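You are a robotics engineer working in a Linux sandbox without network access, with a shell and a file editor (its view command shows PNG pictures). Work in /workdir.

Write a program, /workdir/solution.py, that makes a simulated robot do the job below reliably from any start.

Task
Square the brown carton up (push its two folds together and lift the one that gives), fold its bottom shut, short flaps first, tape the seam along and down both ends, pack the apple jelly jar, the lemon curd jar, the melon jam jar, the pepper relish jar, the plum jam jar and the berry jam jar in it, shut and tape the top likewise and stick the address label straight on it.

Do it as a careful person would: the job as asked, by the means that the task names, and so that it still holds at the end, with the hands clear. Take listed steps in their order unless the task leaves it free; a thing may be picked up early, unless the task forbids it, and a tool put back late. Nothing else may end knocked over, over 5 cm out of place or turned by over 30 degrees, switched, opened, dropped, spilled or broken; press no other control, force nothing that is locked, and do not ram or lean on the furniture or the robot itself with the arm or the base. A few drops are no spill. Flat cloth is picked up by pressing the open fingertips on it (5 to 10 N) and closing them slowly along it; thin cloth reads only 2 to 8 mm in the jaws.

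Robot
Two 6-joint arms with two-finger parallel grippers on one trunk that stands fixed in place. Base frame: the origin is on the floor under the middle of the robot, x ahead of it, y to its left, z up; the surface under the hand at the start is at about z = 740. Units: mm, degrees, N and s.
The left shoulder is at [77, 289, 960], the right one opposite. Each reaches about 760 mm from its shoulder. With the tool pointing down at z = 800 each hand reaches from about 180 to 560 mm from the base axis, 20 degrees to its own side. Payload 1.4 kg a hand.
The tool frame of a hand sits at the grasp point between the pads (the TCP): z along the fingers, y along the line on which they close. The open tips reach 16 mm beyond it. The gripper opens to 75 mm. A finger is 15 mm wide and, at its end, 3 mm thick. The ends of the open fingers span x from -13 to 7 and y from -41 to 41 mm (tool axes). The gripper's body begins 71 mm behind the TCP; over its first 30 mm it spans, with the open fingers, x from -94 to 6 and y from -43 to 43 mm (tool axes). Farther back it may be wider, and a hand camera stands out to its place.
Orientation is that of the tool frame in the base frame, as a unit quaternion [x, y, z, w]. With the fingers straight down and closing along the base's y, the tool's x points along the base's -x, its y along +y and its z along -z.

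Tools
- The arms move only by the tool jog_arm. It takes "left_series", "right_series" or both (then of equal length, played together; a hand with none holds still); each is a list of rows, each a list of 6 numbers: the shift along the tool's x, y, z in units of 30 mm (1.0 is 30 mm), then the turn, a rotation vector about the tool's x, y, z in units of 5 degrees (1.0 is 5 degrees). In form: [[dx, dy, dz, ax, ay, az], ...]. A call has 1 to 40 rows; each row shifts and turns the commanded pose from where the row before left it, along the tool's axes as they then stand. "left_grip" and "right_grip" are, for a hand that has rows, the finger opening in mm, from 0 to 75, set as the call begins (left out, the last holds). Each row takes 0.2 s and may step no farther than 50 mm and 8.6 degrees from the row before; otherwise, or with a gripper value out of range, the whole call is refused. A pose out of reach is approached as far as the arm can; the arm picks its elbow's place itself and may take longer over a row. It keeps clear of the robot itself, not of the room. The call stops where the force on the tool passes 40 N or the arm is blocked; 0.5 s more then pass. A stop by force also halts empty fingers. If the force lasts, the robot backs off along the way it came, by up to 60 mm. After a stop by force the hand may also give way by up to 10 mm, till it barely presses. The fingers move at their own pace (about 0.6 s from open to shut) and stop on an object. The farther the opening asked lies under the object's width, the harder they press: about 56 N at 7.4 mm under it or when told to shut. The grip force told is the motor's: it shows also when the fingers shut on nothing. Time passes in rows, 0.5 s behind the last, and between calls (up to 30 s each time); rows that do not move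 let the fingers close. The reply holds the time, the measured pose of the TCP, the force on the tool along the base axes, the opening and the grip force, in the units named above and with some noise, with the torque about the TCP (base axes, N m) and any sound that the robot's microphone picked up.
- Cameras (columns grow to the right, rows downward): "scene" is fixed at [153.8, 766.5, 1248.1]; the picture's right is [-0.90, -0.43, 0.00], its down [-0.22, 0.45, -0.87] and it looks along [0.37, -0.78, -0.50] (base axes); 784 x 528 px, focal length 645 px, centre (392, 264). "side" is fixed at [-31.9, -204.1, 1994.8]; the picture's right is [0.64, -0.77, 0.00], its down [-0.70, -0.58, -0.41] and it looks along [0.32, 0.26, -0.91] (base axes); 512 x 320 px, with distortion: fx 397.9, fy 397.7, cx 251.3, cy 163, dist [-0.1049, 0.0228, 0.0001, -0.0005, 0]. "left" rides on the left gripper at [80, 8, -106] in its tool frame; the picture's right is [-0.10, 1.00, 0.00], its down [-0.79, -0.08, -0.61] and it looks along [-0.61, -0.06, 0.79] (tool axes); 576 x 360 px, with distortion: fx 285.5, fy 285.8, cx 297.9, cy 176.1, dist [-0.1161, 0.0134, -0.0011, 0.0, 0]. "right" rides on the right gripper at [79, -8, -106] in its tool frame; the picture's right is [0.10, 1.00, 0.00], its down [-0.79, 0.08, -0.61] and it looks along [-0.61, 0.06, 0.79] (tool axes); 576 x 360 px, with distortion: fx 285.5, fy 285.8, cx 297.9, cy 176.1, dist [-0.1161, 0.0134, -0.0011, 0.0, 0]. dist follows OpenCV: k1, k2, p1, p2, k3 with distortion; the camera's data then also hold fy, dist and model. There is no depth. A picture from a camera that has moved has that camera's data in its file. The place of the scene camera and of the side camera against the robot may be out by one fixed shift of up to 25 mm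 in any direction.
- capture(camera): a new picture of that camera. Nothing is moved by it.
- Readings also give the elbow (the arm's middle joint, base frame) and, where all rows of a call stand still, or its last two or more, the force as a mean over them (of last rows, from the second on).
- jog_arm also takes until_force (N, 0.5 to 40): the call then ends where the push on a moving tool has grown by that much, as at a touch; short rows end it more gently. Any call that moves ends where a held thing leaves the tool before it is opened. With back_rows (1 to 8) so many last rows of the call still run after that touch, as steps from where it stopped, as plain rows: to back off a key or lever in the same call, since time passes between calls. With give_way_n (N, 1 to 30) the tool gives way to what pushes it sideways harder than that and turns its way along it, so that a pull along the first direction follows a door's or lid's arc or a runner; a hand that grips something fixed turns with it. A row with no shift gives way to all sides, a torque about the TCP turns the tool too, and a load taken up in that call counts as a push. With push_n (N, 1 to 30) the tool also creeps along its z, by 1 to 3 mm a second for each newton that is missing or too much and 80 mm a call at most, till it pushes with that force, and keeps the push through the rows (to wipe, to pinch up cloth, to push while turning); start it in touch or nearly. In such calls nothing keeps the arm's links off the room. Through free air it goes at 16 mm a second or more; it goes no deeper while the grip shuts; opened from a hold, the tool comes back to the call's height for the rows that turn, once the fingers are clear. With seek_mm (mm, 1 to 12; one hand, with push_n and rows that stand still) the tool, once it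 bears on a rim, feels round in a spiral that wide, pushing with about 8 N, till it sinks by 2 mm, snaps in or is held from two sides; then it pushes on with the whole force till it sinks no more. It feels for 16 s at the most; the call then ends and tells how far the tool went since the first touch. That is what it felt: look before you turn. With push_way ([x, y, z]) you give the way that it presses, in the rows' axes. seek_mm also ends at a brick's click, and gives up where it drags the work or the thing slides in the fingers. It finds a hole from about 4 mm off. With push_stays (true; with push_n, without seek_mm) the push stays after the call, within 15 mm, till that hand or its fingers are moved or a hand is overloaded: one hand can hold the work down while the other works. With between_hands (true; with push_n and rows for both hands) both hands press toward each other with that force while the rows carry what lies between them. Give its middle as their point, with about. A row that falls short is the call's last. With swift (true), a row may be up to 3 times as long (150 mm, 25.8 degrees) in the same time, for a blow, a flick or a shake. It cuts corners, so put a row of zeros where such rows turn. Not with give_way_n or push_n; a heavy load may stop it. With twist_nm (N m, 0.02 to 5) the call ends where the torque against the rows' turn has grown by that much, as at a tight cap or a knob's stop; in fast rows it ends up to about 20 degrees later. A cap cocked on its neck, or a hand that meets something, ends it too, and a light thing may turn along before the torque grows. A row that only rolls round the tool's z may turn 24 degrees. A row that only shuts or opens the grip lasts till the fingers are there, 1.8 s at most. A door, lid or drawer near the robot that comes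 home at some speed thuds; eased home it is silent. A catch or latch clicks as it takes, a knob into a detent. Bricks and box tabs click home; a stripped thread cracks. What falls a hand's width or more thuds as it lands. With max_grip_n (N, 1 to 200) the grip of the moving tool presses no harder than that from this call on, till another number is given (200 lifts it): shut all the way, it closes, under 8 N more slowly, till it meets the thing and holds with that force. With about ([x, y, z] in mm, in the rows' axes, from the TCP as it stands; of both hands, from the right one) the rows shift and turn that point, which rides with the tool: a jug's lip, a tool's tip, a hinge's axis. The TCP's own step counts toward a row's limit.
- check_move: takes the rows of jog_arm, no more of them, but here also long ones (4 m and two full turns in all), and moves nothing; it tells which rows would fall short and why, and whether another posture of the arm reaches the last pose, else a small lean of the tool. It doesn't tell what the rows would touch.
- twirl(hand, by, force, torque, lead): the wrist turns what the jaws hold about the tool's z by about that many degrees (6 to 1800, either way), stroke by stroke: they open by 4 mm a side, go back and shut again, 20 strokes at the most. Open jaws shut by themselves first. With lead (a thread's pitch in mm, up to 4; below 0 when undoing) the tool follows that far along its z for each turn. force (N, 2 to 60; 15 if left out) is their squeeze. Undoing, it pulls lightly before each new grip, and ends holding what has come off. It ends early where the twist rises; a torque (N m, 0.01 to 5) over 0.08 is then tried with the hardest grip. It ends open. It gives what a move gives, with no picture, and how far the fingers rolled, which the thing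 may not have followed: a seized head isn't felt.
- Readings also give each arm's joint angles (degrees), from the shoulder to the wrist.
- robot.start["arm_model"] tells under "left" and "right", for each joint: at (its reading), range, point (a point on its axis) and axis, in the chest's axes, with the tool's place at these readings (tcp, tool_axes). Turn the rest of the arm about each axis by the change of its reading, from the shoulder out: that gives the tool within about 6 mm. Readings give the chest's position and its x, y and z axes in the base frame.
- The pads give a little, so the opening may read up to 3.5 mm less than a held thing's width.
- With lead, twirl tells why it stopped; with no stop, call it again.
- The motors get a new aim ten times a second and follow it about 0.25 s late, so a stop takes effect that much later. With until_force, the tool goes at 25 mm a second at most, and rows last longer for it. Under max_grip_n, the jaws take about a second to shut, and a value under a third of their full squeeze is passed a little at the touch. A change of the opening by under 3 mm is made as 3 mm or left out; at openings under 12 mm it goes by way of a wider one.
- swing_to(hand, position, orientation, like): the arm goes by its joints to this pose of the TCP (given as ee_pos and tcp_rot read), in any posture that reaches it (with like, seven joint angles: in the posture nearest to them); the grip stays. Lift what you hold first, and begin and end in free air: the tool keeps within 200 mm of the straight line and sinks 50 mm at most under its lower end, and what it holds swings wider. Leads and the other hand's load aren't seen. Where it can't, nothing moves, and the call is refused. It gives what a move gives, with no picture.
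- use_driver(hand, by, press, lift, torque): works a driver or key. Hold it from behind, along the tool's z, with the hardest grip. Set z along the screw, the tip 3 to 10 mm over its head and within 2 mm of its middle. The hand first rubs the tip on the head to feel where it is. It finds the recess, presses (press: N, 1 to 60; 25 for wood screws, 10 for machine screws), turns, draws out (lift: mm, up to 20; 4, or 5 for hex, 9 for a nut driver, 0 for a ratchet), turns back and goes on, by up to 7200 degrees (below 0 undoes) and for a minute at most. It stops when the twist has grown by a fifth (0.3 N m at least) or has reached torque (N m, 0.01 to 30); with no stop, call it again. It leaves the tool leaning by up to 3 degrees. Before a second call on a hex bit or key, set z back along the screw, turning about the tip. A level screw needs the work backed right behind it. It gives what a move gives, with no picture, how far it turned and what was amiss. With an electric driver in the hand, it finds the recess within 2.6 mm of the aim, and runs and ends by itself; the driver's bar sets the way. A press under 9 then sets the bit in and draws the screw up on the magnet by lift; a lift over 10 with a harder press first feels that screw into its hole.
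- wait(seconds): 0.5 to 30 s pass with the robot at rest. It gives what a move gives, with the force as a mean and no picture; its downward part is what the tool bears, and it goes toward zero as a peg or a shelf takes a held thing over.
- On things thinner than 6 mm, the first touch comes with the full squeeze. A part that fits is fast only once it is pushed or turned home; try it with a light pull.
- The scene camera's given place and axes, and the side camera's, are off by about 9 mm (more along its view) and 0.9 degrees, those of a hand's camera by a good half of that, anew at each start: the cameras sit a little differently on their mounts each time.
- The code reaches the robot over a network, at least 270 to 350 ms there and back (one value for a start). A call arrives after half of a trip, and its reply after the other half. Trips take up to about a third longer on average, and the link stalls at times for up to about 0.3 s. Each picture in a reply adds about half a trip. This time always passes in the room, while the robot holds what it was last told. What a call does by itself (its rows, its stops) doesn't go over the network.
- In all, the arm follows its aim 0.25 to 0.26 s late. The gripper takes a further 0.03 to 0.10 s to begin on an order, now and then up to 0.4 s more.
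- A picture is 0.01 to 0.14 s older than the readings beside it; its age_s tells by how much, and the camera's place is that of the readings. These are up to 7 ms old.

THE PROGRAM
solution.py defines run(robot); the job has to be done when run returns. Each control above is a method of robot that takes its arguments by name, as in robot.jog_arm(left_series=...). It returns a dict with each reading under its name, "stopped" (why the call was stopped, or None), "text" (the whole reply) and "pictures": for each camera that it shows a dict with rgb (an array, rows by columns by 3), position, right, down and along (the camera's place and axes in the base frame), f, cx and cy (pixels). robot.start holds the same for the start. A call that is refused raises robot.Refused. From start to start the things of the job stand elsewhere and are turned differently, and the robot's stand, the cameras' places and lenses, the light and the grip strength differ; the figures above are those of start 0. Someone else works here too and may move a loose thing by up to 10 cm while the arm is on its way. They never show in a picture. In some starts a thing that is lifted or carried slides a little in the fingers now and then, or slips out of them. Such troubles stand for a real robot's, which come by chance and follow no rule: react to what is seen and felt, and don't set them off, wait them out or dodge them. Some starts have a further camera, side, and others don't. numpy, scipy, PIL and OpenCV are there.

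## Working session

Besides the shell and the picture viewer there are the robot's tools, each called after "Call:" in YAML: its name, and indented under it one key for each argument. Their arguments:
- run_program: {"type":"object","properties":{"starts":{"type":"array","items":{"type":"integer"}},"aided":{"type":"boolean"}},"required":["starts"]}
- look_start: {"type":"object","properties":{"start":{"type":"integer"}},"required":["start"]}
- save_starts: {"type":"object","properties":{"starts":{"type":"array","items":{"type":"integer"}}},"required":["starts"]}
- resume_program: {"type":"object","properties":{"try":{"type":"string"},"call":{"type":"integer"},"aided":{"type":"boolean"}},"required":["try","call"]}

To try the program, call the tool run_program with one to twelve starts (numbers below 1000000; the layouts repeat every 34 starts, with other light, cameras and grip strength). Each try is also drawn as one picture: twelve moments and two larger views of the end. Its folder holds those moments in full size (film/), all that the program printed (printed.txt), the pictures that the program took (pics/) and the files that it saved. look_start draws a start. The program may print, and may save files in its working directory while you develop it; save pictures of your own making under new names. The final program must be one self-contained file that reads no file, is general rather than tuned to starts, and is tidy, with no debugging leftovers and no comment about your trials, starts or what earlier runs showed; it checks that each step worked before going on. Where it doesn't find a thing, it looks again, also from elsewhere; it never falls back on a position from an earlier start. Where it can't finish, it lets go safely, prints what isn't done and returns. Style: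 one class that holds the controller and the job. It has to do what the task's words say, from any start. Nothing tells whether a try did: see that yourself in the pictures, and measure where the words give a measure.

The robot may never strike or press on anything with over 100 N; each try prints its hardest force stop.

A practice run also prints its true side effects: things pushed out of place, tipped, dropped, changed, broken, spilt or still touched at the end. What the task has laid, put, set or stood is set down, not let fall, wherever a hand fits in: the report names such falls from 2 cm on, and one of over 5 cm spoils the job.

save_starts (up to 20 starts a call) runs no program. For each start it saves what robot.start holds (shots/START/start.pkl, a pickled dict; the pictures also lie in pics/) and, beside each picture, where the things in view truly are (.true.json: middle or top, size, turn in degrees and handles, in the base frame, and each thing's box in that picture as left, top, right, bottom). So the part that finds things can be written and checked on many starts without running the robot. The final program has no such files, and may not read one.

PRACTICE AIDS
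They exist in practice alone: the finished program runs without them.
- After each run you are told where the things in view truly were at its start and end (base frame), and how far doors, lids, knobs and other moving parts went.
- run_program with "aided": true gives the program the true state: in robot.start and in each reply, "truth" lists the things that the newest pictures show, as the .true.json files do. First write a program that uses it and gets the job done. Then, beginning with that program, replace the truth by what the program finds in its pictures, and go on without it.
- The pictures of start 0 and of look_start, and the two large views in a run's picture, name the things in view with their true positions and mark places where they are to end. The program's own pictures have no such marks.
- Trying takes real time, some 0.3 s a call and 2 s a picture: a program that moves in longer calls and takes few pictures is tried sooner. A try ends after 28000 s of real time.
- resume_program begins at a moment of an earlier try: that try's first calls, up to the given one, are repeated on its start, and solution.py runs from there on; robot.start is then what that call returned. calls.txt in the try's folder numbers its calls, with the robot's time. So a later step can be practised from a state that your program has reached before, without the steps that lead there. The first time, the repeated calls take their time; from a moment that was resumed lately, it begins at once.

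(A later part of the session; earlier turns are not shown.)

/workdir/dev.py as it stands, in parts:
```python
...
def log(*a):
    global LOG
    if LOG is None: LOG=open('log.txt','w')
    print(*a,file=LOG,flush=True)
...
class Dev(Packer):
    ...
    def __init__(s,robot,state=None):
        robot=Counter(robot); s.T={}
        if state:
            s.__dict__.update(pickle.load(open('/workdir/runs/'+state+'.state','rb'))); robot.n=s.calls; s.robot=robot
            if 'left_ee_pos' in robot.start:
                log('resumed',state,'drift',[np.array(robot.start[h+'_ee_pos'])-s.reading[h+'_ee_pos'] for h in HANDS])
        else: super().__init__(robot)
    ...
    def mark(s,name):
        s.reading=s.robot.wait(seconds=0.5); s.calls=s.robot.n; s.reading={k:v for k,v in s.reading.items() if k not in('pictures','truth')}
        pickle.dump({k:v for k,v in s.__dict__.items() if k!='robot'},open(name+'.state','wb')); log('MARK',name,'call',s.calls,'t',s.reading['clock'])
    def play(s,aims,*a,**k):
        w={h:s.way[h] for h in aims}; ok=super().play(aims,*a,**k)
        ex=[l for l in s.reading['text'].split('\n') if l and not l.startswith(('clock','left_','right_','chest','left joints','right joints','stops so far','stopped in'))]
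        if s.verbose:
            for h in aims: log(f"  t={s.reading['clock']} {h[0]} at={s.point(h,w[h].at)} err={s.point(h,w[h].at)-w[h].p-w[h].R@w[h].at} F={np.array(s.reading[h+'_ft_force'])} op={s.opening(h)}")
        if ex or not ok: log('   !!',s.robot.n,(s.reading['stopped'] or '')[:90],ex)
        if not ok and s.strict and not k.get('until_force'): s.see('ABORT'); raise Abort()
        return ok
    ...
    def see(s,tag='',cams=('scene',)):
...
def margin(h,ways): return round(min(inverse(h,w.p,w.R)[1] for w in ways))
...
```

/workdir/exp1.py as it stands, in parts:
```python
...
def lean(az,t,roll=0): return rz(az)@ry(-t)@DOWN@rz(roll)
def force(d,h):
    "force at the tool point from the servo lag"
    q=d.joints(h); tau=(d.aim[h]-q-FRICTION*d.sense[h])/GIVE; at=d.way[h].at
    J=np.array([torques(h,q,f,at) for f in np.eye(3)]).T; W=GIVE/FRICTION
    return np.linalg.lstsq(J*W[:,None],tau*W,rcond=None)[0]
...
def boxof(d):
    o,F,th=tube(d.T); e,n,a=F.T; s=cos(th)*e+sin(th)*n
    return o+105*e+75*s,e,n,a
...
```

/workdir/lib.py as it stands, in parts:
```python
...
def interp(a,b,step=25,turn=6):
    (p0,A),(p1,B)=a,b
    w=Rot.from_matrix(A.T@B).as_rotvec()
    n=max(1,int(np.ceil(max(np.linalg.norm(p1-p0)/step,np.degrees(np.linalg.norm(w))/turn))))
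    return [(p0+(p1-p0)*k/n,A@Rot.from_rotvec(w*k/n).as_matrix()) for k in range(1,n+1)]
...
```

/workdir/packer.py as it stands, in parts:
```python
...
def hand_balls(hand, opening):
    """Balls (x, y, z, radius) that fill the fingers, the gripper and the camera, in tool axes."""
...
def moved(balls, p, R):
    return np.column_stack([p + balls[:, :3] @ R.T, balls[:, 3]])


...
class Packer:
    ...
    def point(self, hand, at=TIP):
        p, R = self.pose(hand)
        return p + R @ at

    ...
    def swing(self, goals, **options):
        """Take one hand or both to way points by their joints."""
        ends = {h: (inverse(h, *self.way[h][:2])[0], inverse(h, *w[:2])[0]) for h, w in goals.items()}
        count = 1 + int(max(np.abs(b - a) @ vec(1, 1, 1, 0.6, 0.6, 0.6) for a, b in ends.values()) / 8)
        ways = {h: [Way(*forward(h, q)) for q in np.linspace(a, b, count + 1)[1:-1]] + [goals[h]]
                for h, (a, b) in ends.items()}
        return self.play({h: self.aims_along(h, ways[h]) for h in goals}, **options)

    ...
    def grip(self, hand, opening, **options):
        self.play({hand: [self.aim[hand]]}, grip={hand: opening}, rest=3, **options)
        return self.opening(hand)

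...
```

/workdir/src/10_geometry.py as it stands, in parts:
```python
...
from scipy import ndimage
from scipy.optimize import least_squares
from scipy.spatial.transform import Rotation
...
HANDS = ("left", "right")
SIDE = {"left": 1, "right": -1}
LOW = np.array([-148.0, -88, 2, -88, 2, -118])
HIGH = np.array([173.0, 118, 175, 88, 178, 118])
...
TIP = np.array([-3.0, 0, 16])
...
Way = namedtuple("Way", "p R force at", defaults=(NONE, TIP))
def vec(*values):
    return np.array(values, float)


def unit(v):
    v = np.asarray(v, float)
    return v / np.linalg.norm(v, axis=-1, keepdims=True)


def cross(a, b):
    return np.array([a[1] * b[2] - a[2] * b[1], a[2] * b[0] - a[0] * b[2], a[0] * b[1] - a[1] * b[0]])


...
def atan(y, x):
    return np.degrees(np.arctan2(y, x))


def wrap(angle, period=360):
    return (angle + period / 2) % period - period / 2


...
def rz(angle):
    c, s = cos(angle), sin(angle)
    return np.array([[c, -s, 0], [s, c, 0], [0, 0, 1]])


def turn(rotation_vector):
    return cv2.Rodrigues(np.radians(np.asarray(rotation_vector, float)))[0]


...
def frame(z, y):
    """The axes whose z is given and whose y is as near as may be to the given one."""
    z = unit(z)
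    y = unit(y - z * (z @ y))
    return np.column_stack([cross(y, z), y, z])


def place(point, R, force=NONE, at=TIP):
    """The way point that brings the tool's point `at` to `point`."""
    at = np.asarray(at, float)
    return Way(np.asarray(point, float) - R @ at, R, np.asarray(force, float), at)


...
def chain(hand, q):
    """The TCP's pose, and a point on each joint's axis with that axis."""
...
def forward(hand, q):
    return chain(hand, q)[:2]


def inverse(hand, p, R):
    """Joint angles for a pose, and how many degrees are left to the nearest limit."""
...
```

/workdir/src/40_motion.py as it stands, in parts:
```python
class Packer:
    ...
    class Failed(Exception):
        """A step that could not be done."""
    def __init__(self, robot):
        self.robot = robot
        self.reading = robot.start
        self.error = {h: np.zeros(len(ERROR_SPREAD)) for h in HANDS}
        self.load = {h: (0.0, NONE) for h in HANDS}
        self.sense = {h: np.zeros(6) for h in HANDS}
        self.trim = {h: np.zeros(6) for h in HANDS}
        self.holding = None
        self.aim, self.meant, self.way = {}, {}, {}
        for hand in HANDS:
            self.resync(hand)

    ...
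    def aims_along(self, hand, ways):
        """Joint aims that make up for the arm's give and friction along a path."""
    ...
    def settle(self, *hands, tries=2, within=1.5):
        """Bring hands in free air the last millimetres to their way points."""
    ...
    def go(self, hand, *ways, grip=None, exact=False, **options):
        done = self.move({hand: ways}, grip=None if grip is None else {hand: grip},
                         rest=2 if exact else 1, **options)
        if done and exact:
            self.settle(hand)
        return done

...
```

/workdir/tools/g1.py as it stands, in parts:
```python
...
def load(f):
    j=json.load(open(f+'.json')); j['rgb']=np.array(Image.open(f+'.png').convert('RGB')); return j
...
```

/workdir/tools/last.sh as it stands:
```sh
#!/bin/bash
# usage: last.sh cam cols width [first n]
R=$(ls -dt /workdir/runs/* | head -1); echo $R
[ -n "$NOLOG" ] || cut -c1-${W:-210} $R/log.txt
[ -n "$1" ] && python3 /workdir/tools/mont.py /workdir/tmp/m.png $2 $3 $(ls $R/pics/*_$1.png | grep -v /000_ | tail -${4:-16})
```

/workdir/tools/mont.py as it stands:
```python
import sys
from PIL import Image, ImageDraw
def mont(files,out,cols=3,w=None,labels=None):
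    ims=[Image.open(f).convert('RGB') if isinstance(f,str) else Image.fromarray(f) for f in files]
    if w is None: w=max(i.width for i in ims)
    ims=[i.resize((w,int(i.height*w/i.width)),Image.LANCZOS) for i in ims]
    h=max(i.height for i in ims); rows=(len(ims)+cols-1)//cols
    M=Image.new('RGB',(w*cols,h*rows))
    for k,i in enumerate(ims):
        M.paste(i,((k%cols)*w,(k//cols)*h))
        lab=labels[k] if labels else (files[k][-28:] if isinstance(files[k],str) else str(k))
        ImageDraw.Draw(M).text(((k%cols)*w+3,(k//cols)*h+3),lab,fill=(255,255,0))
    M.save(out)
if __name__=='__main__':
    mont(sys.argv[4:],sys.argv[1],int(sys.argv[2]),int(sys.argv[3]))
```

View /workdir/tmp/m.png

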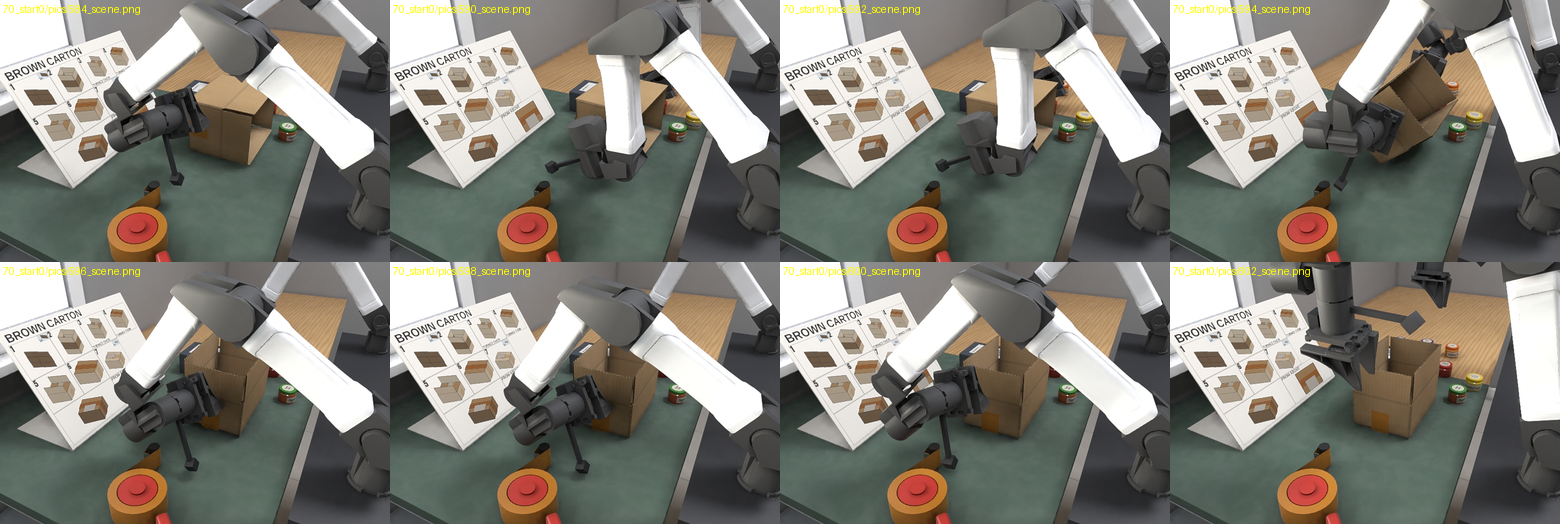

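```bash
cd /workdir; cat > tmp/t.py <<'E'
import sys; sys.path.insert(0,'/workdir')
from exp1 import *
def m(c,yaw,s,t,z,fw=0,flip=0):
    e=rz(yaw)@-Y; n=rz(yaw)@X
    return min(inverse(R,vec(*c,z)+e*s+n*k,turn(e*fw)@rz(yaw+90+180*flip)@ry(-t)@DOWN)[1] for k in(-35,35))
for c in ((380,0),(380,-60),(430,0),(430,-60),(470,0),(470,-60),(470,-120)):
  for yaw in (0,20):
    print(c,yaw,'left35',[round(m(c,yaw,-58,35,z)) for z in(780,870,965)],'mid',[round(m(c,yaw,0,0,z)) for z in(780,870,965)],'right-22',[round(m(c,yaw,55,-22,z)) for z in(780,870,965)],
      'flipped: left-22',[round(m(c,yaw,-55,-22,z,flip=1)) for z in(780,870,965)],'right35',[round(m(c,yaw,58,35,z,flip=1)) for z in(780,870,965)])
E
python3 tmp/t.py
```

```text
(380, 0) 0 left35 [31, 27, 18] mid [17, 10, -23] right-22 [8, -9, -30] flipped: left-22 [-16, -16, -16] right35 [-24, -24, -39]
(380, 0) 20 left35 [27, 23, 12] mid [19, 12, -18] right-22 [15, 3, -23] flipped: left-22 [8, 8, 8] right35 [-2, -2, -30]
(380, -60) 0 left35 [37, 33, 25] mid [27, 20, -3] right-22 [22, 8, -15] flipped: left-22 [-8, -8, -8] right35 [-18, -18, -21]
(380, -60) 20 left35 [34, 30, 18] mid [28, 22, 0] right-22 [26, 17, -4] flipped: left-22 [16, 16, 16] right35 [6, 6, -9]
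(430, 0) 0 left35 [23, 18, 2] mid [-1, -22, -56] right-22 [-22, -35, -63] flipped: left-22 [-11, -11, -11] right35 [-20, -26, -53]
(430, 0) 20 left35 [18, 11, -19] mid [5, -15, -50] right-22 [-7, -20, -50] flipped: left-22 [12, 12, -8] right35 [3, -16, -48]
(430, -60) 0 left35 [29, 25, 15] mid [17, 10, -23] right-22 [12, -5, -27] flipped: left-22 [-4, -4, -4] right35 [-13, -13, -34]
(430, -60) 20 left35 [25, 20, 4] mid [19, 13, -16] right-22 [17, 9, -20] flipped: left-22 [20, 20, 5] right35 [11, 6, -24]
(470, 0) 0 left35 [13, 5, -31] mid [-35, -52, -84] right-22 [-52, -64, -91] flipped: left-22 [-8, -8, -12] right35 [-36, -51, -82]
(470, 0) 20 left35 [3, -17, -50] mid [-27, -44, -77] right-22 [-36, -48, -76] flipped: left-22 [6, -9, -39] right35 [-27, -43, -75]
(470, -60) 0 left35 [21, 16, -8] mid [3, -18, -53] right-22 [-16, -28, -57] flipped: left-22 [-1, -1, -1] right35 [-10, -22, -51]
(470, -60) 20 left35 [15, 8, -26] mid [8, -10, -45] right-22 [5, -10, -40] flipped: left-22 [16, 11, -17] right35 [9, -11, -42]
(470, -120) 0 left35 [26, 21, 9] mid [16, 8, -26] right-22 [12, -2, -27] flipped: left-22 [7, 7, 7] right35 [-3, -5, -29]
(470, -120) 20 left35 [21, 16, -14] mid [19, 12, -17] right-22 [18, 13, -16] flipped: left-22 [21, 17, -6] right35 [20, 11, -18]
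```

```bash
cd /workdir; cat >> exp1.py <<'E'
JAT=vec(-3,0,0)
def pickjar(d,h,P,t,others,z=777):
    best=None
    for az in range(-180,180,10):
        O=lean(az,t); w=place(vec(*P[:2],z),O,at=JAT); m=min(margin(h,[w,place(vec(*P[:2],z+60),O,at=JAT)]),20)
        g=min([gap(moved(hand_balls(h,75),w.p,O),np.array([[o[0],o[1],762,30]])) for o in others]+[20])
        sc=min(m,g)-abs(wrap(az-60))/100
        if best is None or sc>best[0]: best=(sc,az,O)
    sc,az,O=best; log('pick',P,t,az,round(sc)); P=vec(*P[:2],z)
    d.swing({h:place(P+Z*70,O,at=JAT)},grip={h:75}); d.go(h,place(P+Z*40,O,at=JAT),exact=True); d.go(h,place(P,O,at=JAT),step=10,exact=True)
    log('jar',d.grip(h,40)); d.holding=h; d.load[h]=(2.5,JAT); d.go(h,place(P+Z*70,O,at=JAT))
E
cat > solution.py <<'E'
import sys; sys.path.insert(0,'/workdir')
from exp1 import *
@safe
def run(robot):
    d=Dev(robot,'070_start0/flip2')
    d.see('look',('scene','side')); c,e,n,a=boxof(d); e=unit(e*[1,1,0]); n=cross(Z,e); log(c,e,n)
    O=lean(atan(-e[1],-e[0]),20); P=c-n*77+e*40; P[2]=895
    d.swing({R:place(P+Z*70-e*0,O,at=NONE)},grip={R:40}); d.go(R,place(P,O,at=NONE),exact=True); log(d.grip(R,0))
    P=vec(385-77,-60,897); O=lean(90,20); d.go(R,place(P,O,at=NONE),step=8); d.grip(R,40); d.go(R,place(P+Z*70,O,at=NONE)); d.see('moved',('scene','side')); d.mark('moved')
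    J={k:np.array(t['centre']) for k,t in d.T.items() if 'jar' in k}
    for name,t,s,k in (('berry',35,-58,1),('plum',35,-58,-1)):
        key=[q for q in J if name in q][0]; P=J.pop(key); pickjar(d,R,P,t,J.values())
        c,e,n,a=boxof(d); e=unit(e*[1,1,0]); n=cross(Z,e); az=atan(-e[1],-e[0])
        def at(s,m,z,t,side=0): return place(vec(*(c+e*s+n*m)[:2],z),turn(e*side)@lean(az,t),at=JAT)
        def show(tag):
            d.see(tag); q=d.point(R,JAT)-c; j=np.array(d.T[key]['centre'])-boxof(d)[0]; log('    tcp',vec(q@e,q@n,q[2]+c[2]),'F',force(d,R),'jar',vec(j@e,j@n,d.T[key]['centre'][2]),d.T[key]['tilt'],d.T[key]['fresh'],'box',boxof(d)[0]-c)
        w=d.way[R]; d.go(R,w._replace(p=vec(w.p[0]-60,w.p[1]+30,940))); d.swing({R:at(s,0,975,t)}); d.go(R,at(s,0,930,t),exact=True); show('entry')
        d.go(R,at(s,0,850,t),step=10); show('mid'); d.go(R,at(s,0,800,t),step=10); show('low')
        d.go(R,at(s,k*34,797,t,-k*6),step=6); show('side'); d.load[R]=(0,JAT); d.go(R,at(s,k*34,783,t,-k*6),step=5); show('down'); d.holding=None
        d.grip(R,60); d.go(R,at(s,k*34,830,t,-k*6),at(s,0,880,t),at(s,0,975,t),step=10); d.see('out',('side','right')); show('out')
    d.mark('two')
E
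```

```text
(no output)
```

Call:
resume_program:
  try: "070_start0"
  call: 527
  aided: true

```text
start 0: the program ran to its end; ended at 1041 s after 69 calls; force stops 0; side effects: none; picture: runs/071_start0/film.png
truly, at the start (base frame, mm): brown carton middle [380.0, 230.0, 742.0], turned -90.0 degrees; apple jelly jar middle [265.0, -85.0, 761.0], turned -99.0 degrees; brown carton inside top [335.0, 230.0, 818.0], turned -90.0 degrees; lemon curd jar middle [234.0, -181.0, 761.0], turned -174.0 degrees; melon jam jar middle [347.0, -85.0, 761.0], turned -81.0 degrees; pepper relish jar middle [356.0, -225.0, 761.0], turned -9.0 degrees; plum jam jar middle [450.0, -66.0, 761.0], turned -143.0 degrees; berry jam jar middle [552.0, 11.0, 761.0], turned 52.0 degrees; address label middle [550.0, -160.0, 815.0], turned -90.0 degrees; brown carton back bottom flap middle [291.0, 80.0, 751.0], turned to 0.0 degrees (shut 90.0, open 0.0); brown carton back wall middle [380.0, 80.0, 751.0], turned to 178.0 degrees (shut 90.0, open 0.0); brown carton right bottom flap middle [295.0, 50.0, 744.0], turned to -0.0 degrees (shut 90.0, open 0.0); brown carton right wall middle [380.0, 50.0, 744.0], turned to 2.0 degrees (shut 90.0, open 0.0); brown carton front bottom flap middle [291.0, 230.0, 742.0], turned to 0.0 degrees (shut 90.0, open 0.0); brown carton back top flap middle [469.0, 80.0, 751.0], turned to 0.0 degrees (shut 90.0, open 0.0); brown carton left bottom flap middle [295.0, 260.0, 748.0], turned to 0.0 degrees (shut 90.0, open 0.0)
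truly, at the end (base frame, mm): brown carton middle [449.0, -18.0, 793.0], turned -95.0 degrees; apple jelly jar middle [262.0, -83.0, 761.0], turned -99.0 degrees; brown carton inside top [373.0, -11.0, 748.0], turned -95.0 degrees; lemon curd jar middle [234.0, -181.0, 761.0], turned -174.0 degrees; melon jam jar middle [355.0, -401.0, 761.0], turned -136.0 degrees; pepper relish jar middle [336.0, -247.0, 761.0], turned -8.0 degrees; plum jam jar middle [367.0, 34.0, 769.0], turned -164.0 degrees; berry jam jar middle [357.0, -67.0, 773.0], turned 173.0 degrees; address label middle [550.0, -159.0, 815.0], turned -90.0 degrees; brown carton front top flap middle [449.0, -18.0, 882.0], turned to -0.5 degrees (shut 90.0, open 0.0); brown carton left top flap middle [381.0, 94.0, 878.0], turned to -2.0 degrees (shut 90.0, open 0.0); brown carton back top flap middle [294.0, -11.0, 881.0], turned to -1.5 degrees (shut 90.0, open 0.0); brown carton right top flap middle [363.0, -122.0, 878.0], turned to -1.4 degrees (shut 90.0, open 0.0); brown carton left wall middle [381.0, 92.0, 793.0], turned to 87.4 degrees (shut 90.0, open 0.0); brown carton back wall middle [296.0, -11.0, 792.0], turned to 92.6 degrees (shut 90.0, open 0.0); brown carton left bottom flap middle [380.0, 54.0, 746.0], turned to 89.7 degrees (shut 90.0, open 0.0)
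truly, parts that move: brown carton back bottom flap turns from 90 (shut) to 0 (open) degrees: 0 at the start, 0 to 89.6 on the way, 89.6 at the end; brown carton back wall turns from 90 (shut) to 0 (open) degrees: 178 at the start, 92.6 to 178 on the way, 92.6 at the end; brown carton right bottom flap turns from 90 (shut) to 0 (open) degrees: -0 at the start, -0 to 89.7 on the way, 89.7 at the end; brown carton right wall turns from 90 (shut) to 0 (open) degrees: 2 at the start, 2 to 87.4 on the way, 87.4 at the end; brown carton front bottom flap turns from 90 (shut) to 0 (open) degrees: 0 at the start, 0 to 89.9 on the way, 89.7 at the end; brown carton back top flap turns from 90 (shut) to 0 (open) degrees: 0 at the start, -1.5 to 1.3 on the way, -1.5 at the end; brown carton left bottom flap turns from 90 (shut) to 0 (open) degrees: 0 at the start, 0 to 89.7 on the way, 89.7 at the end; brown carton left wall turns from 90 (shut) to 0 (open) degrees: 87.4 at the start, 87.4 to 87.4 on the way, 87.4 at the end
```

```bash
cd /workdir; cat > tools/l.sh <<'E'
#!/bin/bash
W=${W:-200} /workdir/tools/last.sh "$@" | sed 's/array//g; s/np.float64//g; s/ [a-z]bf=-*[0-9]*//g; s/ [a-z]w=[0-9]*//g; s/  */ /g'
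E
chmod +x tools/l.sh; tools/l.sh scene 4 390 12
```

```text
/workdir/runs/071_start0
resumed 070_start0/flip2 drift [([ 0.1, 0.1, -0.2]), ([ 0.1, 0.3, -0.1])]
T look root=[479.0, 48.0, 792.0] yaw=-92.0 tilt=89 btf=1 ftf=-0 ltf=-0 rtf=1
[402.4 47.4 793. ] [-0. -1. -0.] [ 1. -0. 0.]
2.6
T moved root=[455.0, -18.0, 792.0] yaw=-90.0 tilt=89 btf=-1 ftf=-0 ltf=-0 rtf=1
MARK moved call 540 t 938.4
pick [ 556. -376. 761.] 35 60 20
jar 49.8
T entry root=[455.0, -18.0, 792.0] yaw=-90.0 tilt=89 btf=-1 ftf=-0 ltf=-0 rtf=1
 tcp [-55.7 -0.4 928. ] F [ 0.1 -0.9 2.3] jar [-53.2 -3.7 911. ] 1 True box [0.6 0.8 0.1]
T mid root=[455.0, -18.0, 792.0] yaw=-90.0 tilt=89 btf=-1 ftf=-0 ltf=-0
 tcp [-62. 2.9 857. ] F [ 0.1 -0.8 2.1] jar [-59.1 1.5 840. ] 1 True box [0.4 0.9 0.2]
T low root=[453.0, -19.0, 793.0] yaw=-91.0 tilt=90 btf=-1 ftf=-0 ltf=-1
 tcp [-62.4 3. 805.1] F [-0. -1.1 2.9] jar [-59.7 4.6 789. ] 1 True box [-1.6 1.3 0.3]
T side root=[470.0, -23.0, 792.0] yaw=-97.0 tilt=89 btf=-1 ftf=-0 ltf=-1
 tcp [-59.5 38.1 804.3] F [-0.1 -0.3 1.3] jar [-53.9 19.6 790. ] 5 True box [15.4 6.2 0.3]
T down root=[470.0, -23.0, 792.0] yaw=-97.0 tilt=89 ftf=-0 ltf=-1
 tcp [-56.4 34.6 788.4] F [ 0.6 0.6 -2.2] jar [-49. 14.2 771. ] 7 True box [15.8 6. 0.4]
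T out root=[473.0, -23.0, 792.0] yaw=-97.0 tilt=89 btf=-1 ftf=-0 ltf=-1 rtf=1
T out root=[473.0, -23.0, 792.0] yaw=-97.0 tilt=89 btf=-1 ftf=-0 ltf=-1 rtf=1
 tcp [-57.7 -0.4 969.2] F [ 0.1 -1.3 2.2] jar [-47.8 12.7 769. ] 1 True box [18.3 6.2 -0.1]
pick [ 454. -405. 761.] 35 60 20
 !! 569 ['heard: thud']
jar 50.2
T entry root=[463.0, -97.0, 793.0] yaw=-119.0 tilt=90 btf=-1 ftf=-0 ltf=-6 rtf=-1
 tcp [-71.6 1.6 950.3] F [ 0.5 -4.1 -6.9] jar [-120.7 -5.2 936. ] 5 True box [ -2.5 -45.6 0. ]
T mid root=[486.0, -42.0, 794.0] yaw=-108.0 tilt=90 btf=-2 ftf=-0 ltf=-2
 tcp [-47.9 0.3 841.6] F [-0.1 -0.5 1.2] jar [-48.2 -17.6 825. ] 3 True box [16. -4.2 0. ]
T low root=[484.0, -38.0, 794.0] yaw=-107.0 tilt=90 btf=-2 ltf=-2
 tcp [-49. 2.3 793.4] F [-0.1 -0.2 1.1] jar [-49.1 -12.7 777. ] 2 True box [13.1 -2.5 0.4]
T side root=[455.0, -19.0, 794.0] yaw=-98.0 tilt=90 btf=-2 ltf=-2
 tcp [-49.7 -33.1 785.1] F [-0.8 -1.6 4.3] jar [-45.9 -12.2 771. ] 6 True box [-18.1 4.7 0.5]
T down root=[455.0, -19.0, 793.0] yaw=-98.0 tilt=90 btf=-2 ltf=-2
 tcp [-52. -31.3 787.2] F [ 1.5 2.1 -6.1] jar [-48. -11.4 771. ] 6 True box [-18.1 4.7 0.3]
T out root=[449.0, -18.0, 793.0] yaw=-95.0 tilt=90 btf=-2 ftf=-0 ltf=-2 rtf=-1
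T out root=[449.0, -18.0, 793.0] yaw=-95.0 tilt=90 btf=-2 ftf=-0 ltf=-2 rtf=-1
 tcp [-45.6 -1.9 954.4] F [-0.5 -1.2 2.1] jar [-46.8 -11.3 769. ] 1 True box [-24. 1.9 -0.2]
MARK two call 596 t 1040.5
```

View /workdir/tmp/m.png

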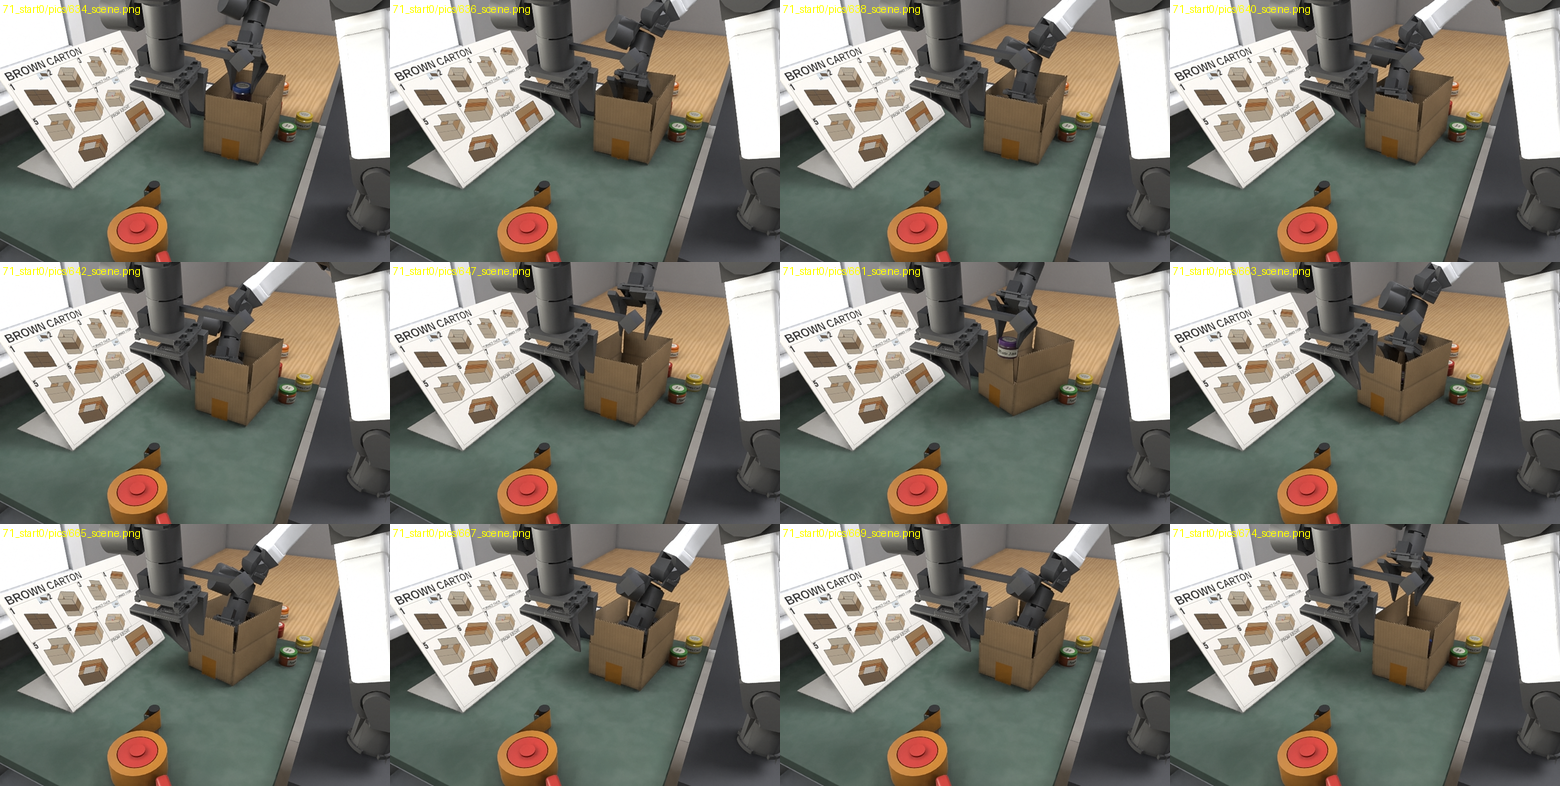

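```bash
cd /workdir
python3 tools/crop.py tmp/m.png 3 4 runs/071_start0/pics/$(ls runs/071_start0/pics | grep _scene.png | tail -12 | head -1):330,60,560,260 runs/071_start0/pics/$(ls runs/071_start0/pics | grep _scene.png | tail -1):420,30,650,230 2>&1 | tail -1; cat tools/crop.py
```

```text
import sys,cv2,numpy as np
# crop.py out cols scale  file:x0,y0,x1,y1 ...
out,cols,sc=sys.argv[1],int(sys.argv[2]),float(sys.argv[3]); ims=[]; box=None
for a in sys.argv[4:]:
    f,*b=a.split(':'); box=[int(v) for v in b[0].split(',')] if b else box
    im=cv2.imread(f); im=im[box[1]:box[3],box[0]:box[2]] if box else im
    im=cv2.resize(im,None,fx=sc,fy=sc,interpolation=cv2.INTER_CUBIC); cv2.putText(im,f.split('/')[-1][:-4],(2,12),0,.4,(0,255,255)); ims.append(im)
h=max(i.shape[0] for i in ims); w=max(i.shape[1] for i in ims); M=np.zeros((h*-(-len(ims)//cols),w*cols,3),np.uint8)
for k,i in enumerate(ims): M[k//cols*h:k//cols*h+i.shape[0],k%cols*w:k%cols*w+i.shape[1]]=i
cv2.imwrite(out,M)
```

View /workdir/tmp/m.png

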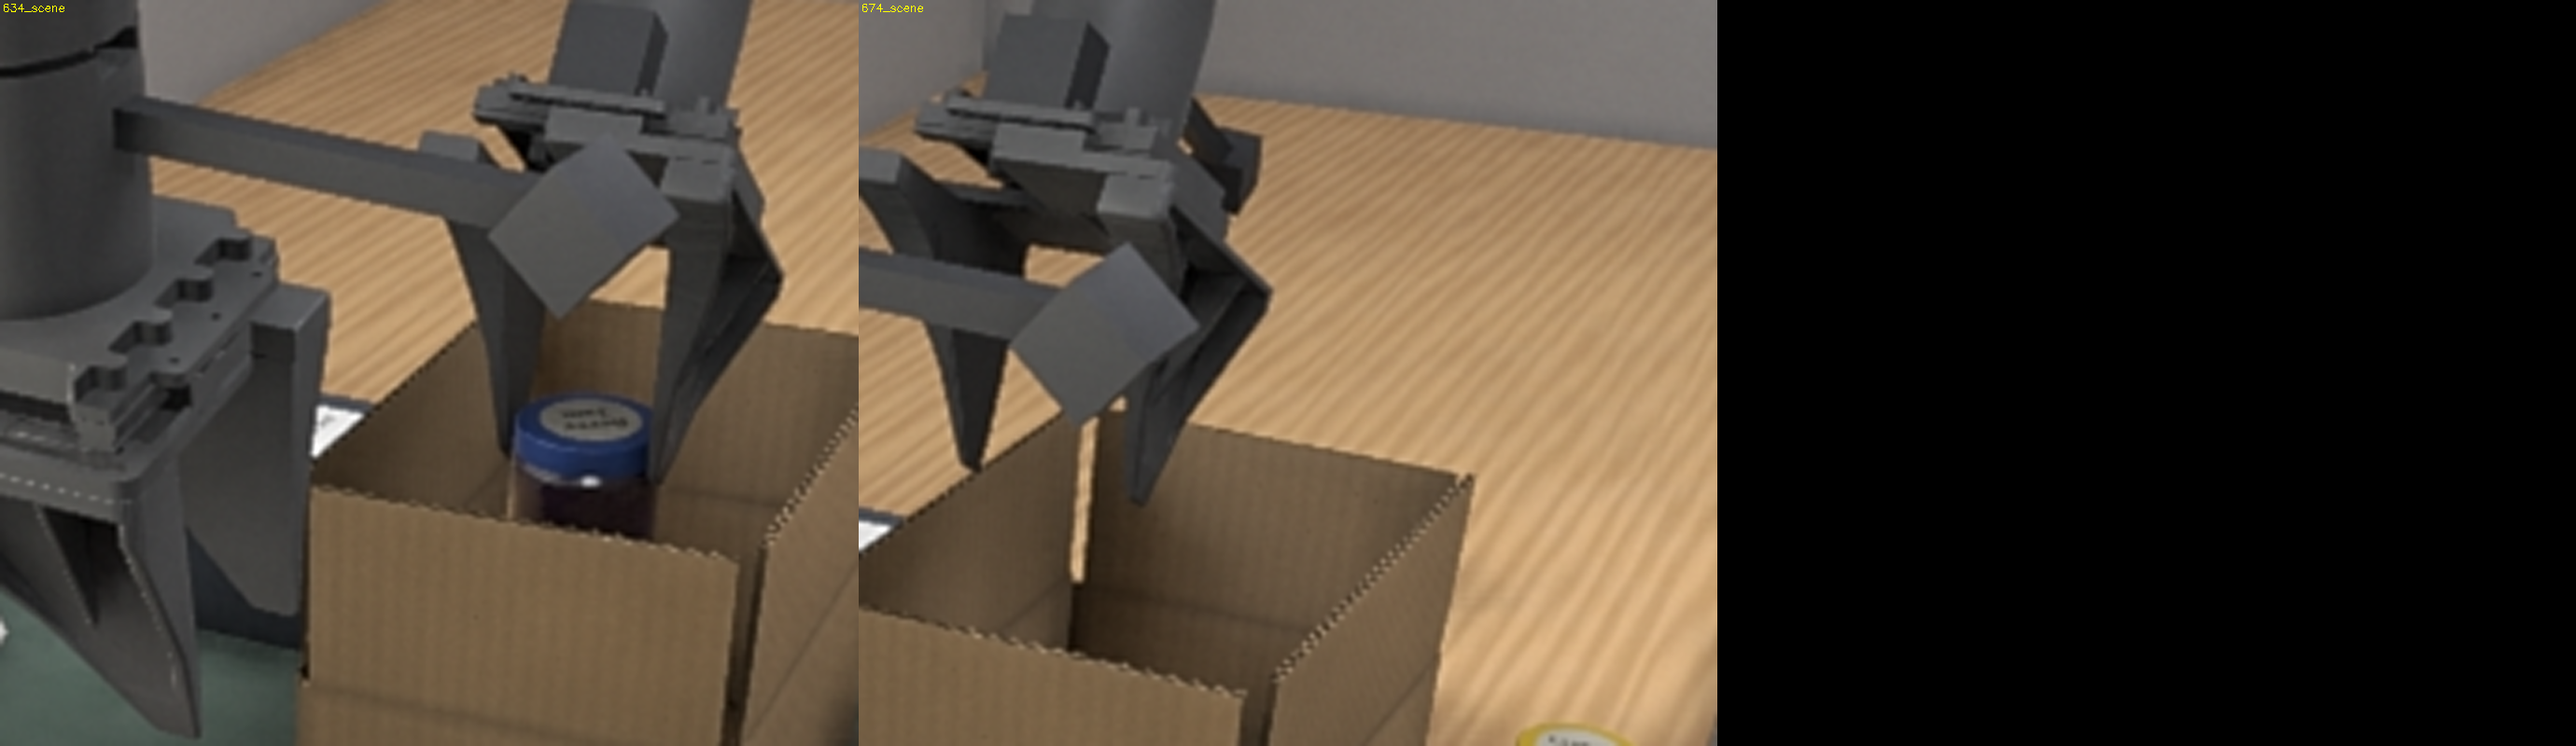

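```bash
cd /workdir; cat build.sh; cat > src/30_shapes.py <<'E'


# ---------------------------------------------------------------- shapes, to keep clear of things

Block = namedtuple("Block", "centre axes half")
TABLE = 740.0
CLEAR = 25.0
FIXTURES = [Block(vec(500, 0, TABLE - 500), np.eye(3), vec(2000, 2000, 500)),
            Block(vec(0, 0, 1000), np.eye(3), vec(110, 150, 500))]


def hand_balls(hand, opening):
    """Balls (x, y, z, radius) that fill the fingers, the gripper and the camera, in tool axes."""
    finger = [(-3, 1, 9, 8), (-5, 3, -8, 10), (-7, 5, -28, 13), (-28, 6, -38, 12), (-8, 8, -48, 14),
              (-50, 8, -54, 13), (-10, 24, -68, 16), (-44, 22, -68, 16), (-78, 22, -68, 16)]
    balls = [(x, s * (opening / 2 + y), z, r) for x, y, z, r in finger for s in (-1, 1)]
    balls += [(x, y, -87, 21) for x in (-14, -44, -74) for y in (-24, 24)]
    side = 8 * SIDE[hand]
    return np.array(balls + [(-44, 0, -120, 32), (-44, 0, -160, 34), (12, side, -135, 14),
                             (45, side, -128, 12), (80, side, -115, 20)], float)


def moved(balls, p, R):
    return np.column_stack([p + balls[:, :3] @ R.T, balls[:, 3]])


def arm_balls(hand, q, balls):
    """The hand's balls and the arm's in the base frame."""
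    p, R, points, axes = chain(hand, q)
    links = [points[4] + SIDE[hand] * axes[4] * 50, points[3], (points[3] + points[4]) / 2]
    links += list(np.linspace(points[3], points[2], 7)[1:]) + list(np.linspace(points[2], points[1], 6)[1:-1])
    return np.vstack([moved(balls, p, R), np.column_stack([links, np.full(len(links), 37.0)])])


def gap(a, b):
    """The least distance between two sets of balls."""
    return (np.linalg.norm(a[:, None, :3] - b[:, :3], axis=2) - a[:, None, 3] - b[:, 3]).min()


def block_gap(balls, blocks):
    """The least distance between balls and blocks."""
    centres, axes, halves = (np.array(part) for part in zip(*blocks))
    out = np.abs((balls[None, :, :3] - centres[:, None]) @ axes) - halves[:, None]
    return (np.linalg.norm(np.maximum(out, 0), axis=2) + np.minimum(out.max(2), 0) - balls[:, 3]).min()


def standing(place_on_table, yaw, size):
    """A block that stands on the table."""
    return Block(vec(*place_on_table[:2], TABLE + size[2] / 2), rz(yaw), vec(*size) / 2)


def route(start, goal, clearance, extra):
    """Joint waypoints of a short path between two postures that keeps CLEAR, or less near its
    ends where they have less. `extra` are postures worth passing through."""
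    weights = vec(1, 1, 1, 0.5, 0.5, 0.3)
    ends = [(q, clearance(q) - 2) for q in (start, goal)]

    def free(q, need):
        return clearance(q) >= min(need, *(c + np.linalg.norm((q - end) * weights) for end, c in ends))

    def passable(a, b, need):
        count = 2 + int(np.linalg.norm((b - a) * weights) / 2)
        return all(free(a + (b - a) * t, need) for t in rng.permutation(np.linspace(0, 1, count + 1)[1:-1]))

    rng = np.random.default_rng(0)
    for need, samples in ((CLEAR, 0), (CLEAR, 80), (CLEAR / 2, 160), (3, 240)):
        drawn = [start + (goal - start) * np.clip(rng.uniform(-0.3, 1.3), 0, 1)
                 + rng.normal(size=6) * rng.uniform(3, 25) for _ in range(samples)]
        nodes = np.array([start, goal] + [q for q in np.clip(extra + drawn, LOW + 4, HIGH - 4) if free(q, need)])
        cost = np.linalg.norm((nodes[:, None] - nodes) * weights, axis=2) + 5
        known = set()
        for _ in range(400):
            before = dijkstra(cost, indices=1, return_predecessors=True)[1]
            if before[0] < 0:
                break
            path = [0]
            while path[-1] != 1:
                path.append(before[path[-1]])
            for a, b in zip(path, path[1:]):
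                if (a, b) not in known and not passable(nodes[a], nodes[b], need):
                    cost[a, b] = cost[b, a] = 0
                    break
                known.add((a, b))
            else:
                return nodes[path]
    return None
E
sed -i 's/^from scipy.optimize import least_squares/from scipy.optimize import least_squares\nfrom scipy.sparse.csgraph import dijkstra/' src/10_geometry.py
python3 - <<'E'
s=open('src/40_motion.py').read()
s=s.replace("        self.holding = None\n","        self.holding = None\n        self.carried = {h: np.zeros((0, 4)) for h in HANDS}\n        self.blocks = {}\n")
s+='''
    # ------------------------------------------------------------ keeping clear

    def posture(self, hand):
        return inverse(hand, *self.way[hand][:2])[0]

    def balls(self, hand, opening=None):
        opening = self.opening(hand) if opening is None else opening
        return np.vstack([hand_balls(hand, opening), self.carried[hand]])

    def clearance(self, hand, opening=None, but=()):
        """A function that tells how far a posture of the arm keeps from everything else."""
        other = OTHER[hand]
        balls, beside = self.balls(hand, opening), arm_balls(other, self.posture(other), self.balls(other))
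        blocks = FIXTURES + [block for name, block in self.blocks.items() if name not in but]

        def clearance(q):
            arm = arm_balls(hand, q, balls)
            return min(gap(arm, beside), block_gap(arm, blocks))
        return clearance

    def travel(self, hand, way, grip=None, exact=False):
        """Take a hand to a way point round whatever is known to be in the way."""
        goal, margin = inverse(hand, way.p, way.R)
        if margin < 0:
            raise self.Failed(f"the {hand} hand cannot reach its place")
        raised = [inverse(hand, w.p + Z * up - w.R[:, 2] * back, w.R) for w in (self.way[hand], way)
                  for up, back in ((40, 0), (90, 0), (150, 0), (220, 0), (0, 50), (40, 50), (90, 100))]
        clearance = self.clearance(hand, max(self.opening(hand), grip or 0))
        path = route(self.posture(hand), goal, clearance, [q for q, left in raised if left > -20])
        if path is None:
            raise self.Failed(f"no free way for the {hand} hand")
        ways = []
        for a, b in zip(path, path[1:]):
            count = 1 + int(np.abs(b - a) @ vec(1, 1, 1, 0.6, 0.6, 0.6) / 8)
            ways += [Way(*forward(hand, q)) for q in np.linspace(a, b, count + 1)[[*range(1, count + 1), count]]]
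        done = self.play({hand: self.aims_along(hand, ways[:-2] + [way])}, rest=2 if exact else 1,
                         grip=None if grip is None else {hand: grip})
        if done and exact:
            self.settle(hand)
        return done
'''
open('src/40_motion.py','w').write(s)
s=open('src/10_geometry.py').read()
s=s.replace('SIDE = {','OTHER = {"left": "right", "right": "left"}\nSIDE = {')
open('src/10_geometry.py','w').write(s)
s=open('dev.py').read()
s=s.replace("            s.__dict__.update(pickle","            s.carried={h:np.zeros((0,4)) for h in HANDS}; s.blocks={}; s.__dict__.update(pickle")
open('dev.py','w').write(s)
s=open('exp1.py').read()
s=s.replace("d.swing({h:place(P+Z*70,O,at=JAT)},grip={h:75}); d.go(h,place(P+Z*40,O,at=JAT),exact=True)","d.travel(h,place(P+Z*50,O,at=JAT),grip=75,exact=True)")
s=s.replace("d.holding=h; d.load[h]=(2.5,JAT);","d.holding=h; d.load[h]=(2.5,JAT); d.carried[h]=np.array([[*(JAT+O.T@Z*-16),33]]);")
s+='''
def world(d,top=252/2+53.5,but=()):
    d.blocks={'feeder':standing((576,-159),-90,(120,118,80)),'leaflet':standing((760,150),0,(220,440,270)),'gun':standing((400,452),0,(320,130,62))}
    for k,t in d.T.items():
        if 'jar' in k and k not in but: d.blocks[k]=standing(t['centre'],0,(50,50,44))
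    c,e,n,a=boxof(d); d.blocks['box']=standing(c,atan(e[1],e[0]),(220,160,top))
'''
open('exp1.py','w').write(s)
E
./build.sh; cat > solution.py <<'E'
import sys,time; sys.path.insert(0,'/workdir')
from exp1 import *
@safe
def run(robot):
    d=Dev(robot,'071_start0/moved')
    d.see('look',('scene','side')); world(d)
    J={k:np.array(t['centre']) for k,t in d.T.items() if 'jar' in k}
    for name,s,k in (('berry',-1,1),('plum',-1,-1),('melon',1,1),('pepper',1,-1),('lemon',-1,0),('apple',1,0)):
        tilt=lambda s:np.interp(s,[-60,-40,0,37,60],[33,25,0,-18,-27])
        key=[q for q in J if name in q][0]; J.pop(key); P=np.array(d.T[key]['centre']); t=tilt(39*s); t0=time.time(); pickjar(d,R,P,t,J.values(),z=775)
        def at(s,m,z,t,side=0,at=JAT): return place(vec(*(c+e*s+n*m)[:2],z),turn(e*side)@lean(az,t),at=at)
        def show(tag,cams=('scene',)):
            d.see(tag,cams); q=d.point(R,JAT)-c; j=np.array(d.T[key]['centre'])-boxof(d)[0]; log('    tcp',vec(q@e,q@n,q[2]+c[2]),'F',force(d,R),'jar',vec(j@e,j@n,d.T[key]['centre'][2]),d.T[key]['tilt'],d.T[key]['fresh'],'box',boxof(d)[0]-c)
        c,e,n,a=boxof(d); e=unit(e*[1,1,0]); n=cross(Z,e); az=atan(-e[1],-e[0]); world(d,but=[key])
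        d.travel(R,at(-15,0,975,22)); d.go(R,at(-15,0,935,20),exact=True)
        s0=39*s; m0=k*4
        d.go(R,at(s0*.8 if s<0 else 10,0,860,t if s<0 else -2),at(s0,m0,812,t),step=10,exact=True); show('low')
        d.load[R]=(0,JAT); d.go(R,at(s0,m0,779,t),step=5); show('down'); d.holding=None; d.carried[R]=np.zeros((0,4))
        d.grip(R,58); d.go(R,at(s0,m0,822,t),step=10)
        if k:
            A=vec(s0,m0); B=vec(79*s,49*k); u=unit(B-A); p0=A-u*38; p1=B-u*27
            d.grip(R,0); d.go(R,at(*p0,806,tilt(p0[0]),at=TIP),exact=True); d.go(R,at(*p0,768,tilt(p0[0]),at=TIP),step=10); show('beside')
            d.go(R,*[at(*p,768,tilt(p[0]),-k*w,at=TIP) for p,w in zip(np.linspace(p0,p1,5)[1:],(2,4,6,8))],step=5); show('pushed'); p=p1-u*12; d.go(R,at(*p,775,tilt(p[0]),at=TIP))
        d.go(R,at(s0*.8 if s<0 else 10,0,860,t if s<0 else -2),at(-15,0,930,20),at(-15,0,965,22),step=10); show('out',('scene','side','right')); world(d)
        log('TIME',time.time()-t0)
    d.mark('packed')
E
```

```text
#!/bin/bash
cd /workdir; cat src/*.py > packer.py
```

Call:
resume_program:
  try: "071_start0"
  call: 540
  aided: true

```text
start 0: the program ran to its end; ended at 1280 s after 167 calls; force stops 0; side effects: small jar apple on the floor; parcel left top is still touched; picture: runs/072_start0/film.png
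truly, at the start (base frame, mm): brown carton middle [380.0, 230.0, 742.0], turned -90.0 degrees; apple jelly jar middle [265.0, -85.0, 761.0], turned -99.0 degrees; brown carton inside top [335.0, 230.0, 818.0], turned -90.0 degrees; lemon curd jar middle [234.0, -181.0, 761.0], turned -174.0 degrees; melon jam jar middle [347.0, -85.0, 761.0], turned -81.0 degrees; pepper relish jar middle [356.0, -225.0, 761.0], turned -9.0 degrees; plum jam jar middle [450.0, -66.0, 761.0], turned -143.0 degrees; berry jam jar middle [552.0, 11.0, 761.0], turned 52.0 degrees; address label middle [550.0, -160.0, 815.0], turned -90.0 degrees; brown carton back bottom flap middle [291.0, 80.0, 751.0], turned to 0.0 degrees (shut 90.0, open 0.0); brown carton back wall middle [380.0, 80.0, 751.0], turned to 178.0 degrees (shut 90.0, open 0.0); brown carton right bottom flap middle [295.0, 50.0, 744.0], turned to -0.0 degrees (shut 90.0, open 0.0); brown carton right wall middle [380.0, 50.0, 744.0], turned to 2.0 degrees (shut 90.0, open 0.0); brown carton front bottom flap middle [291.0, 230.0, 742.0], turned to 0.0 degrees (shut 90.0, open 0.0); brown carton back top flap middle [469.0, 80.0, 751.0], turned to 0.0 degrees (shut 90.0, open 0.0); brown carton left bottom flap middle [295.0, 260.0, 748.0], turned to 0.0 degrees (shut 90.0, open 0.0)
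truly, at the end (base frame, mm): brown carton middle [361.0, -25.0, 792.0], turned -108.0 degrees; apple jelly jar middle [347.0, 54.0, 26.0], turned 106.0 degrees; brown carton inside top [288.0, 0.0, 748.0], turned -108.0 degrees; lemon curd jar middle [300.0, 31.0, 769.0], turned 169.0 degrees; melon jam jar middle [324.0, -29.0, 767.0], turned -103.0 degrees; pepper relish jar middle [352.0, -239.0, 761.0], turned -17.0 degrees; plum jam jar middle [264.0, 77.0, 769.0], turned -154.0 degrees; berry jam jar middle [356.0, 47.0, 769.0], turned -7.0 degrees; address label middle [550.0, -159.0, 815.0], turned -90.0 degrees; brown carton front top flap middle [361.0, -25.0, 881.0], turned to -0.5 degrees (shut 90.0, open 0.0); brown carton left top flap middle [319.0, 90.0, 877.0], turned to 12.0 degrees (shut 90.0, open 0.0); brown carton right top flap middle [254.0, -105.0, 878.0], turned to -0.1 degrees (shut 90.0, open 0.0); brown carton front bottom flap middle [325.0, -13.0, 742.0], turned to 89.8 degrees (shut 90.0, open 0.0); brown carton left wall middle [321.0, 98.0, 793.0], turned to 87.4 degrees (shut 90.0, open 0.0); brown carton back top flap middle [213.0, 18.0, 882.0], turned to -1.4 degrees (shut 90.0, open 0.0); brown carton left bottom flap middle [310.0, 61.0, 746.0], turned to 89.7 degrees (shut 90.0, open 0.0)
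truly, parts that move: brown carton back bottom flap turns from 90 (shut) to 0 (open) degrees: 0 at the start, 0 to 89.8 on the way, 89.8 at the end; brown carton back wall turns from 90 (shut) to 0 (open) degrees: 178 at the start, 92.6 to 178 on the way, 92.6 at the end; brown carton right bottom flap turns from 90 (shut) to 0 (open) degrees: -0 at the start, -0 to 89.7 on the way, 89.7 at the end; brown carton right wall turns from 90 (shut) to 0 (open) degrees: 2 at the start, 2 to 87.4 on the way, 87.4 at the end; brown carton front bottom flap turns from 90 (shut) to 0 (open) degrees: 0 at the start, 0 to 89.8 on the way, 89.8 at the end; brown carton back top flap turns from 90 (shut) to 0 (open) degrees: 0 at the start, -1.7 to 1.2 on the way, -1.4 at the end; brown carton left bottom flap turns from 90 (shut) to 0 (open) degrees: 0 at the start, 0 to 89.7 on the way, 89.7 at the end; brown carton left top flap turns from 90 (shut) to 0 (open) degrees: -0.1 at the start, -1.5 to 12.7 on the way, 12 at the end
```

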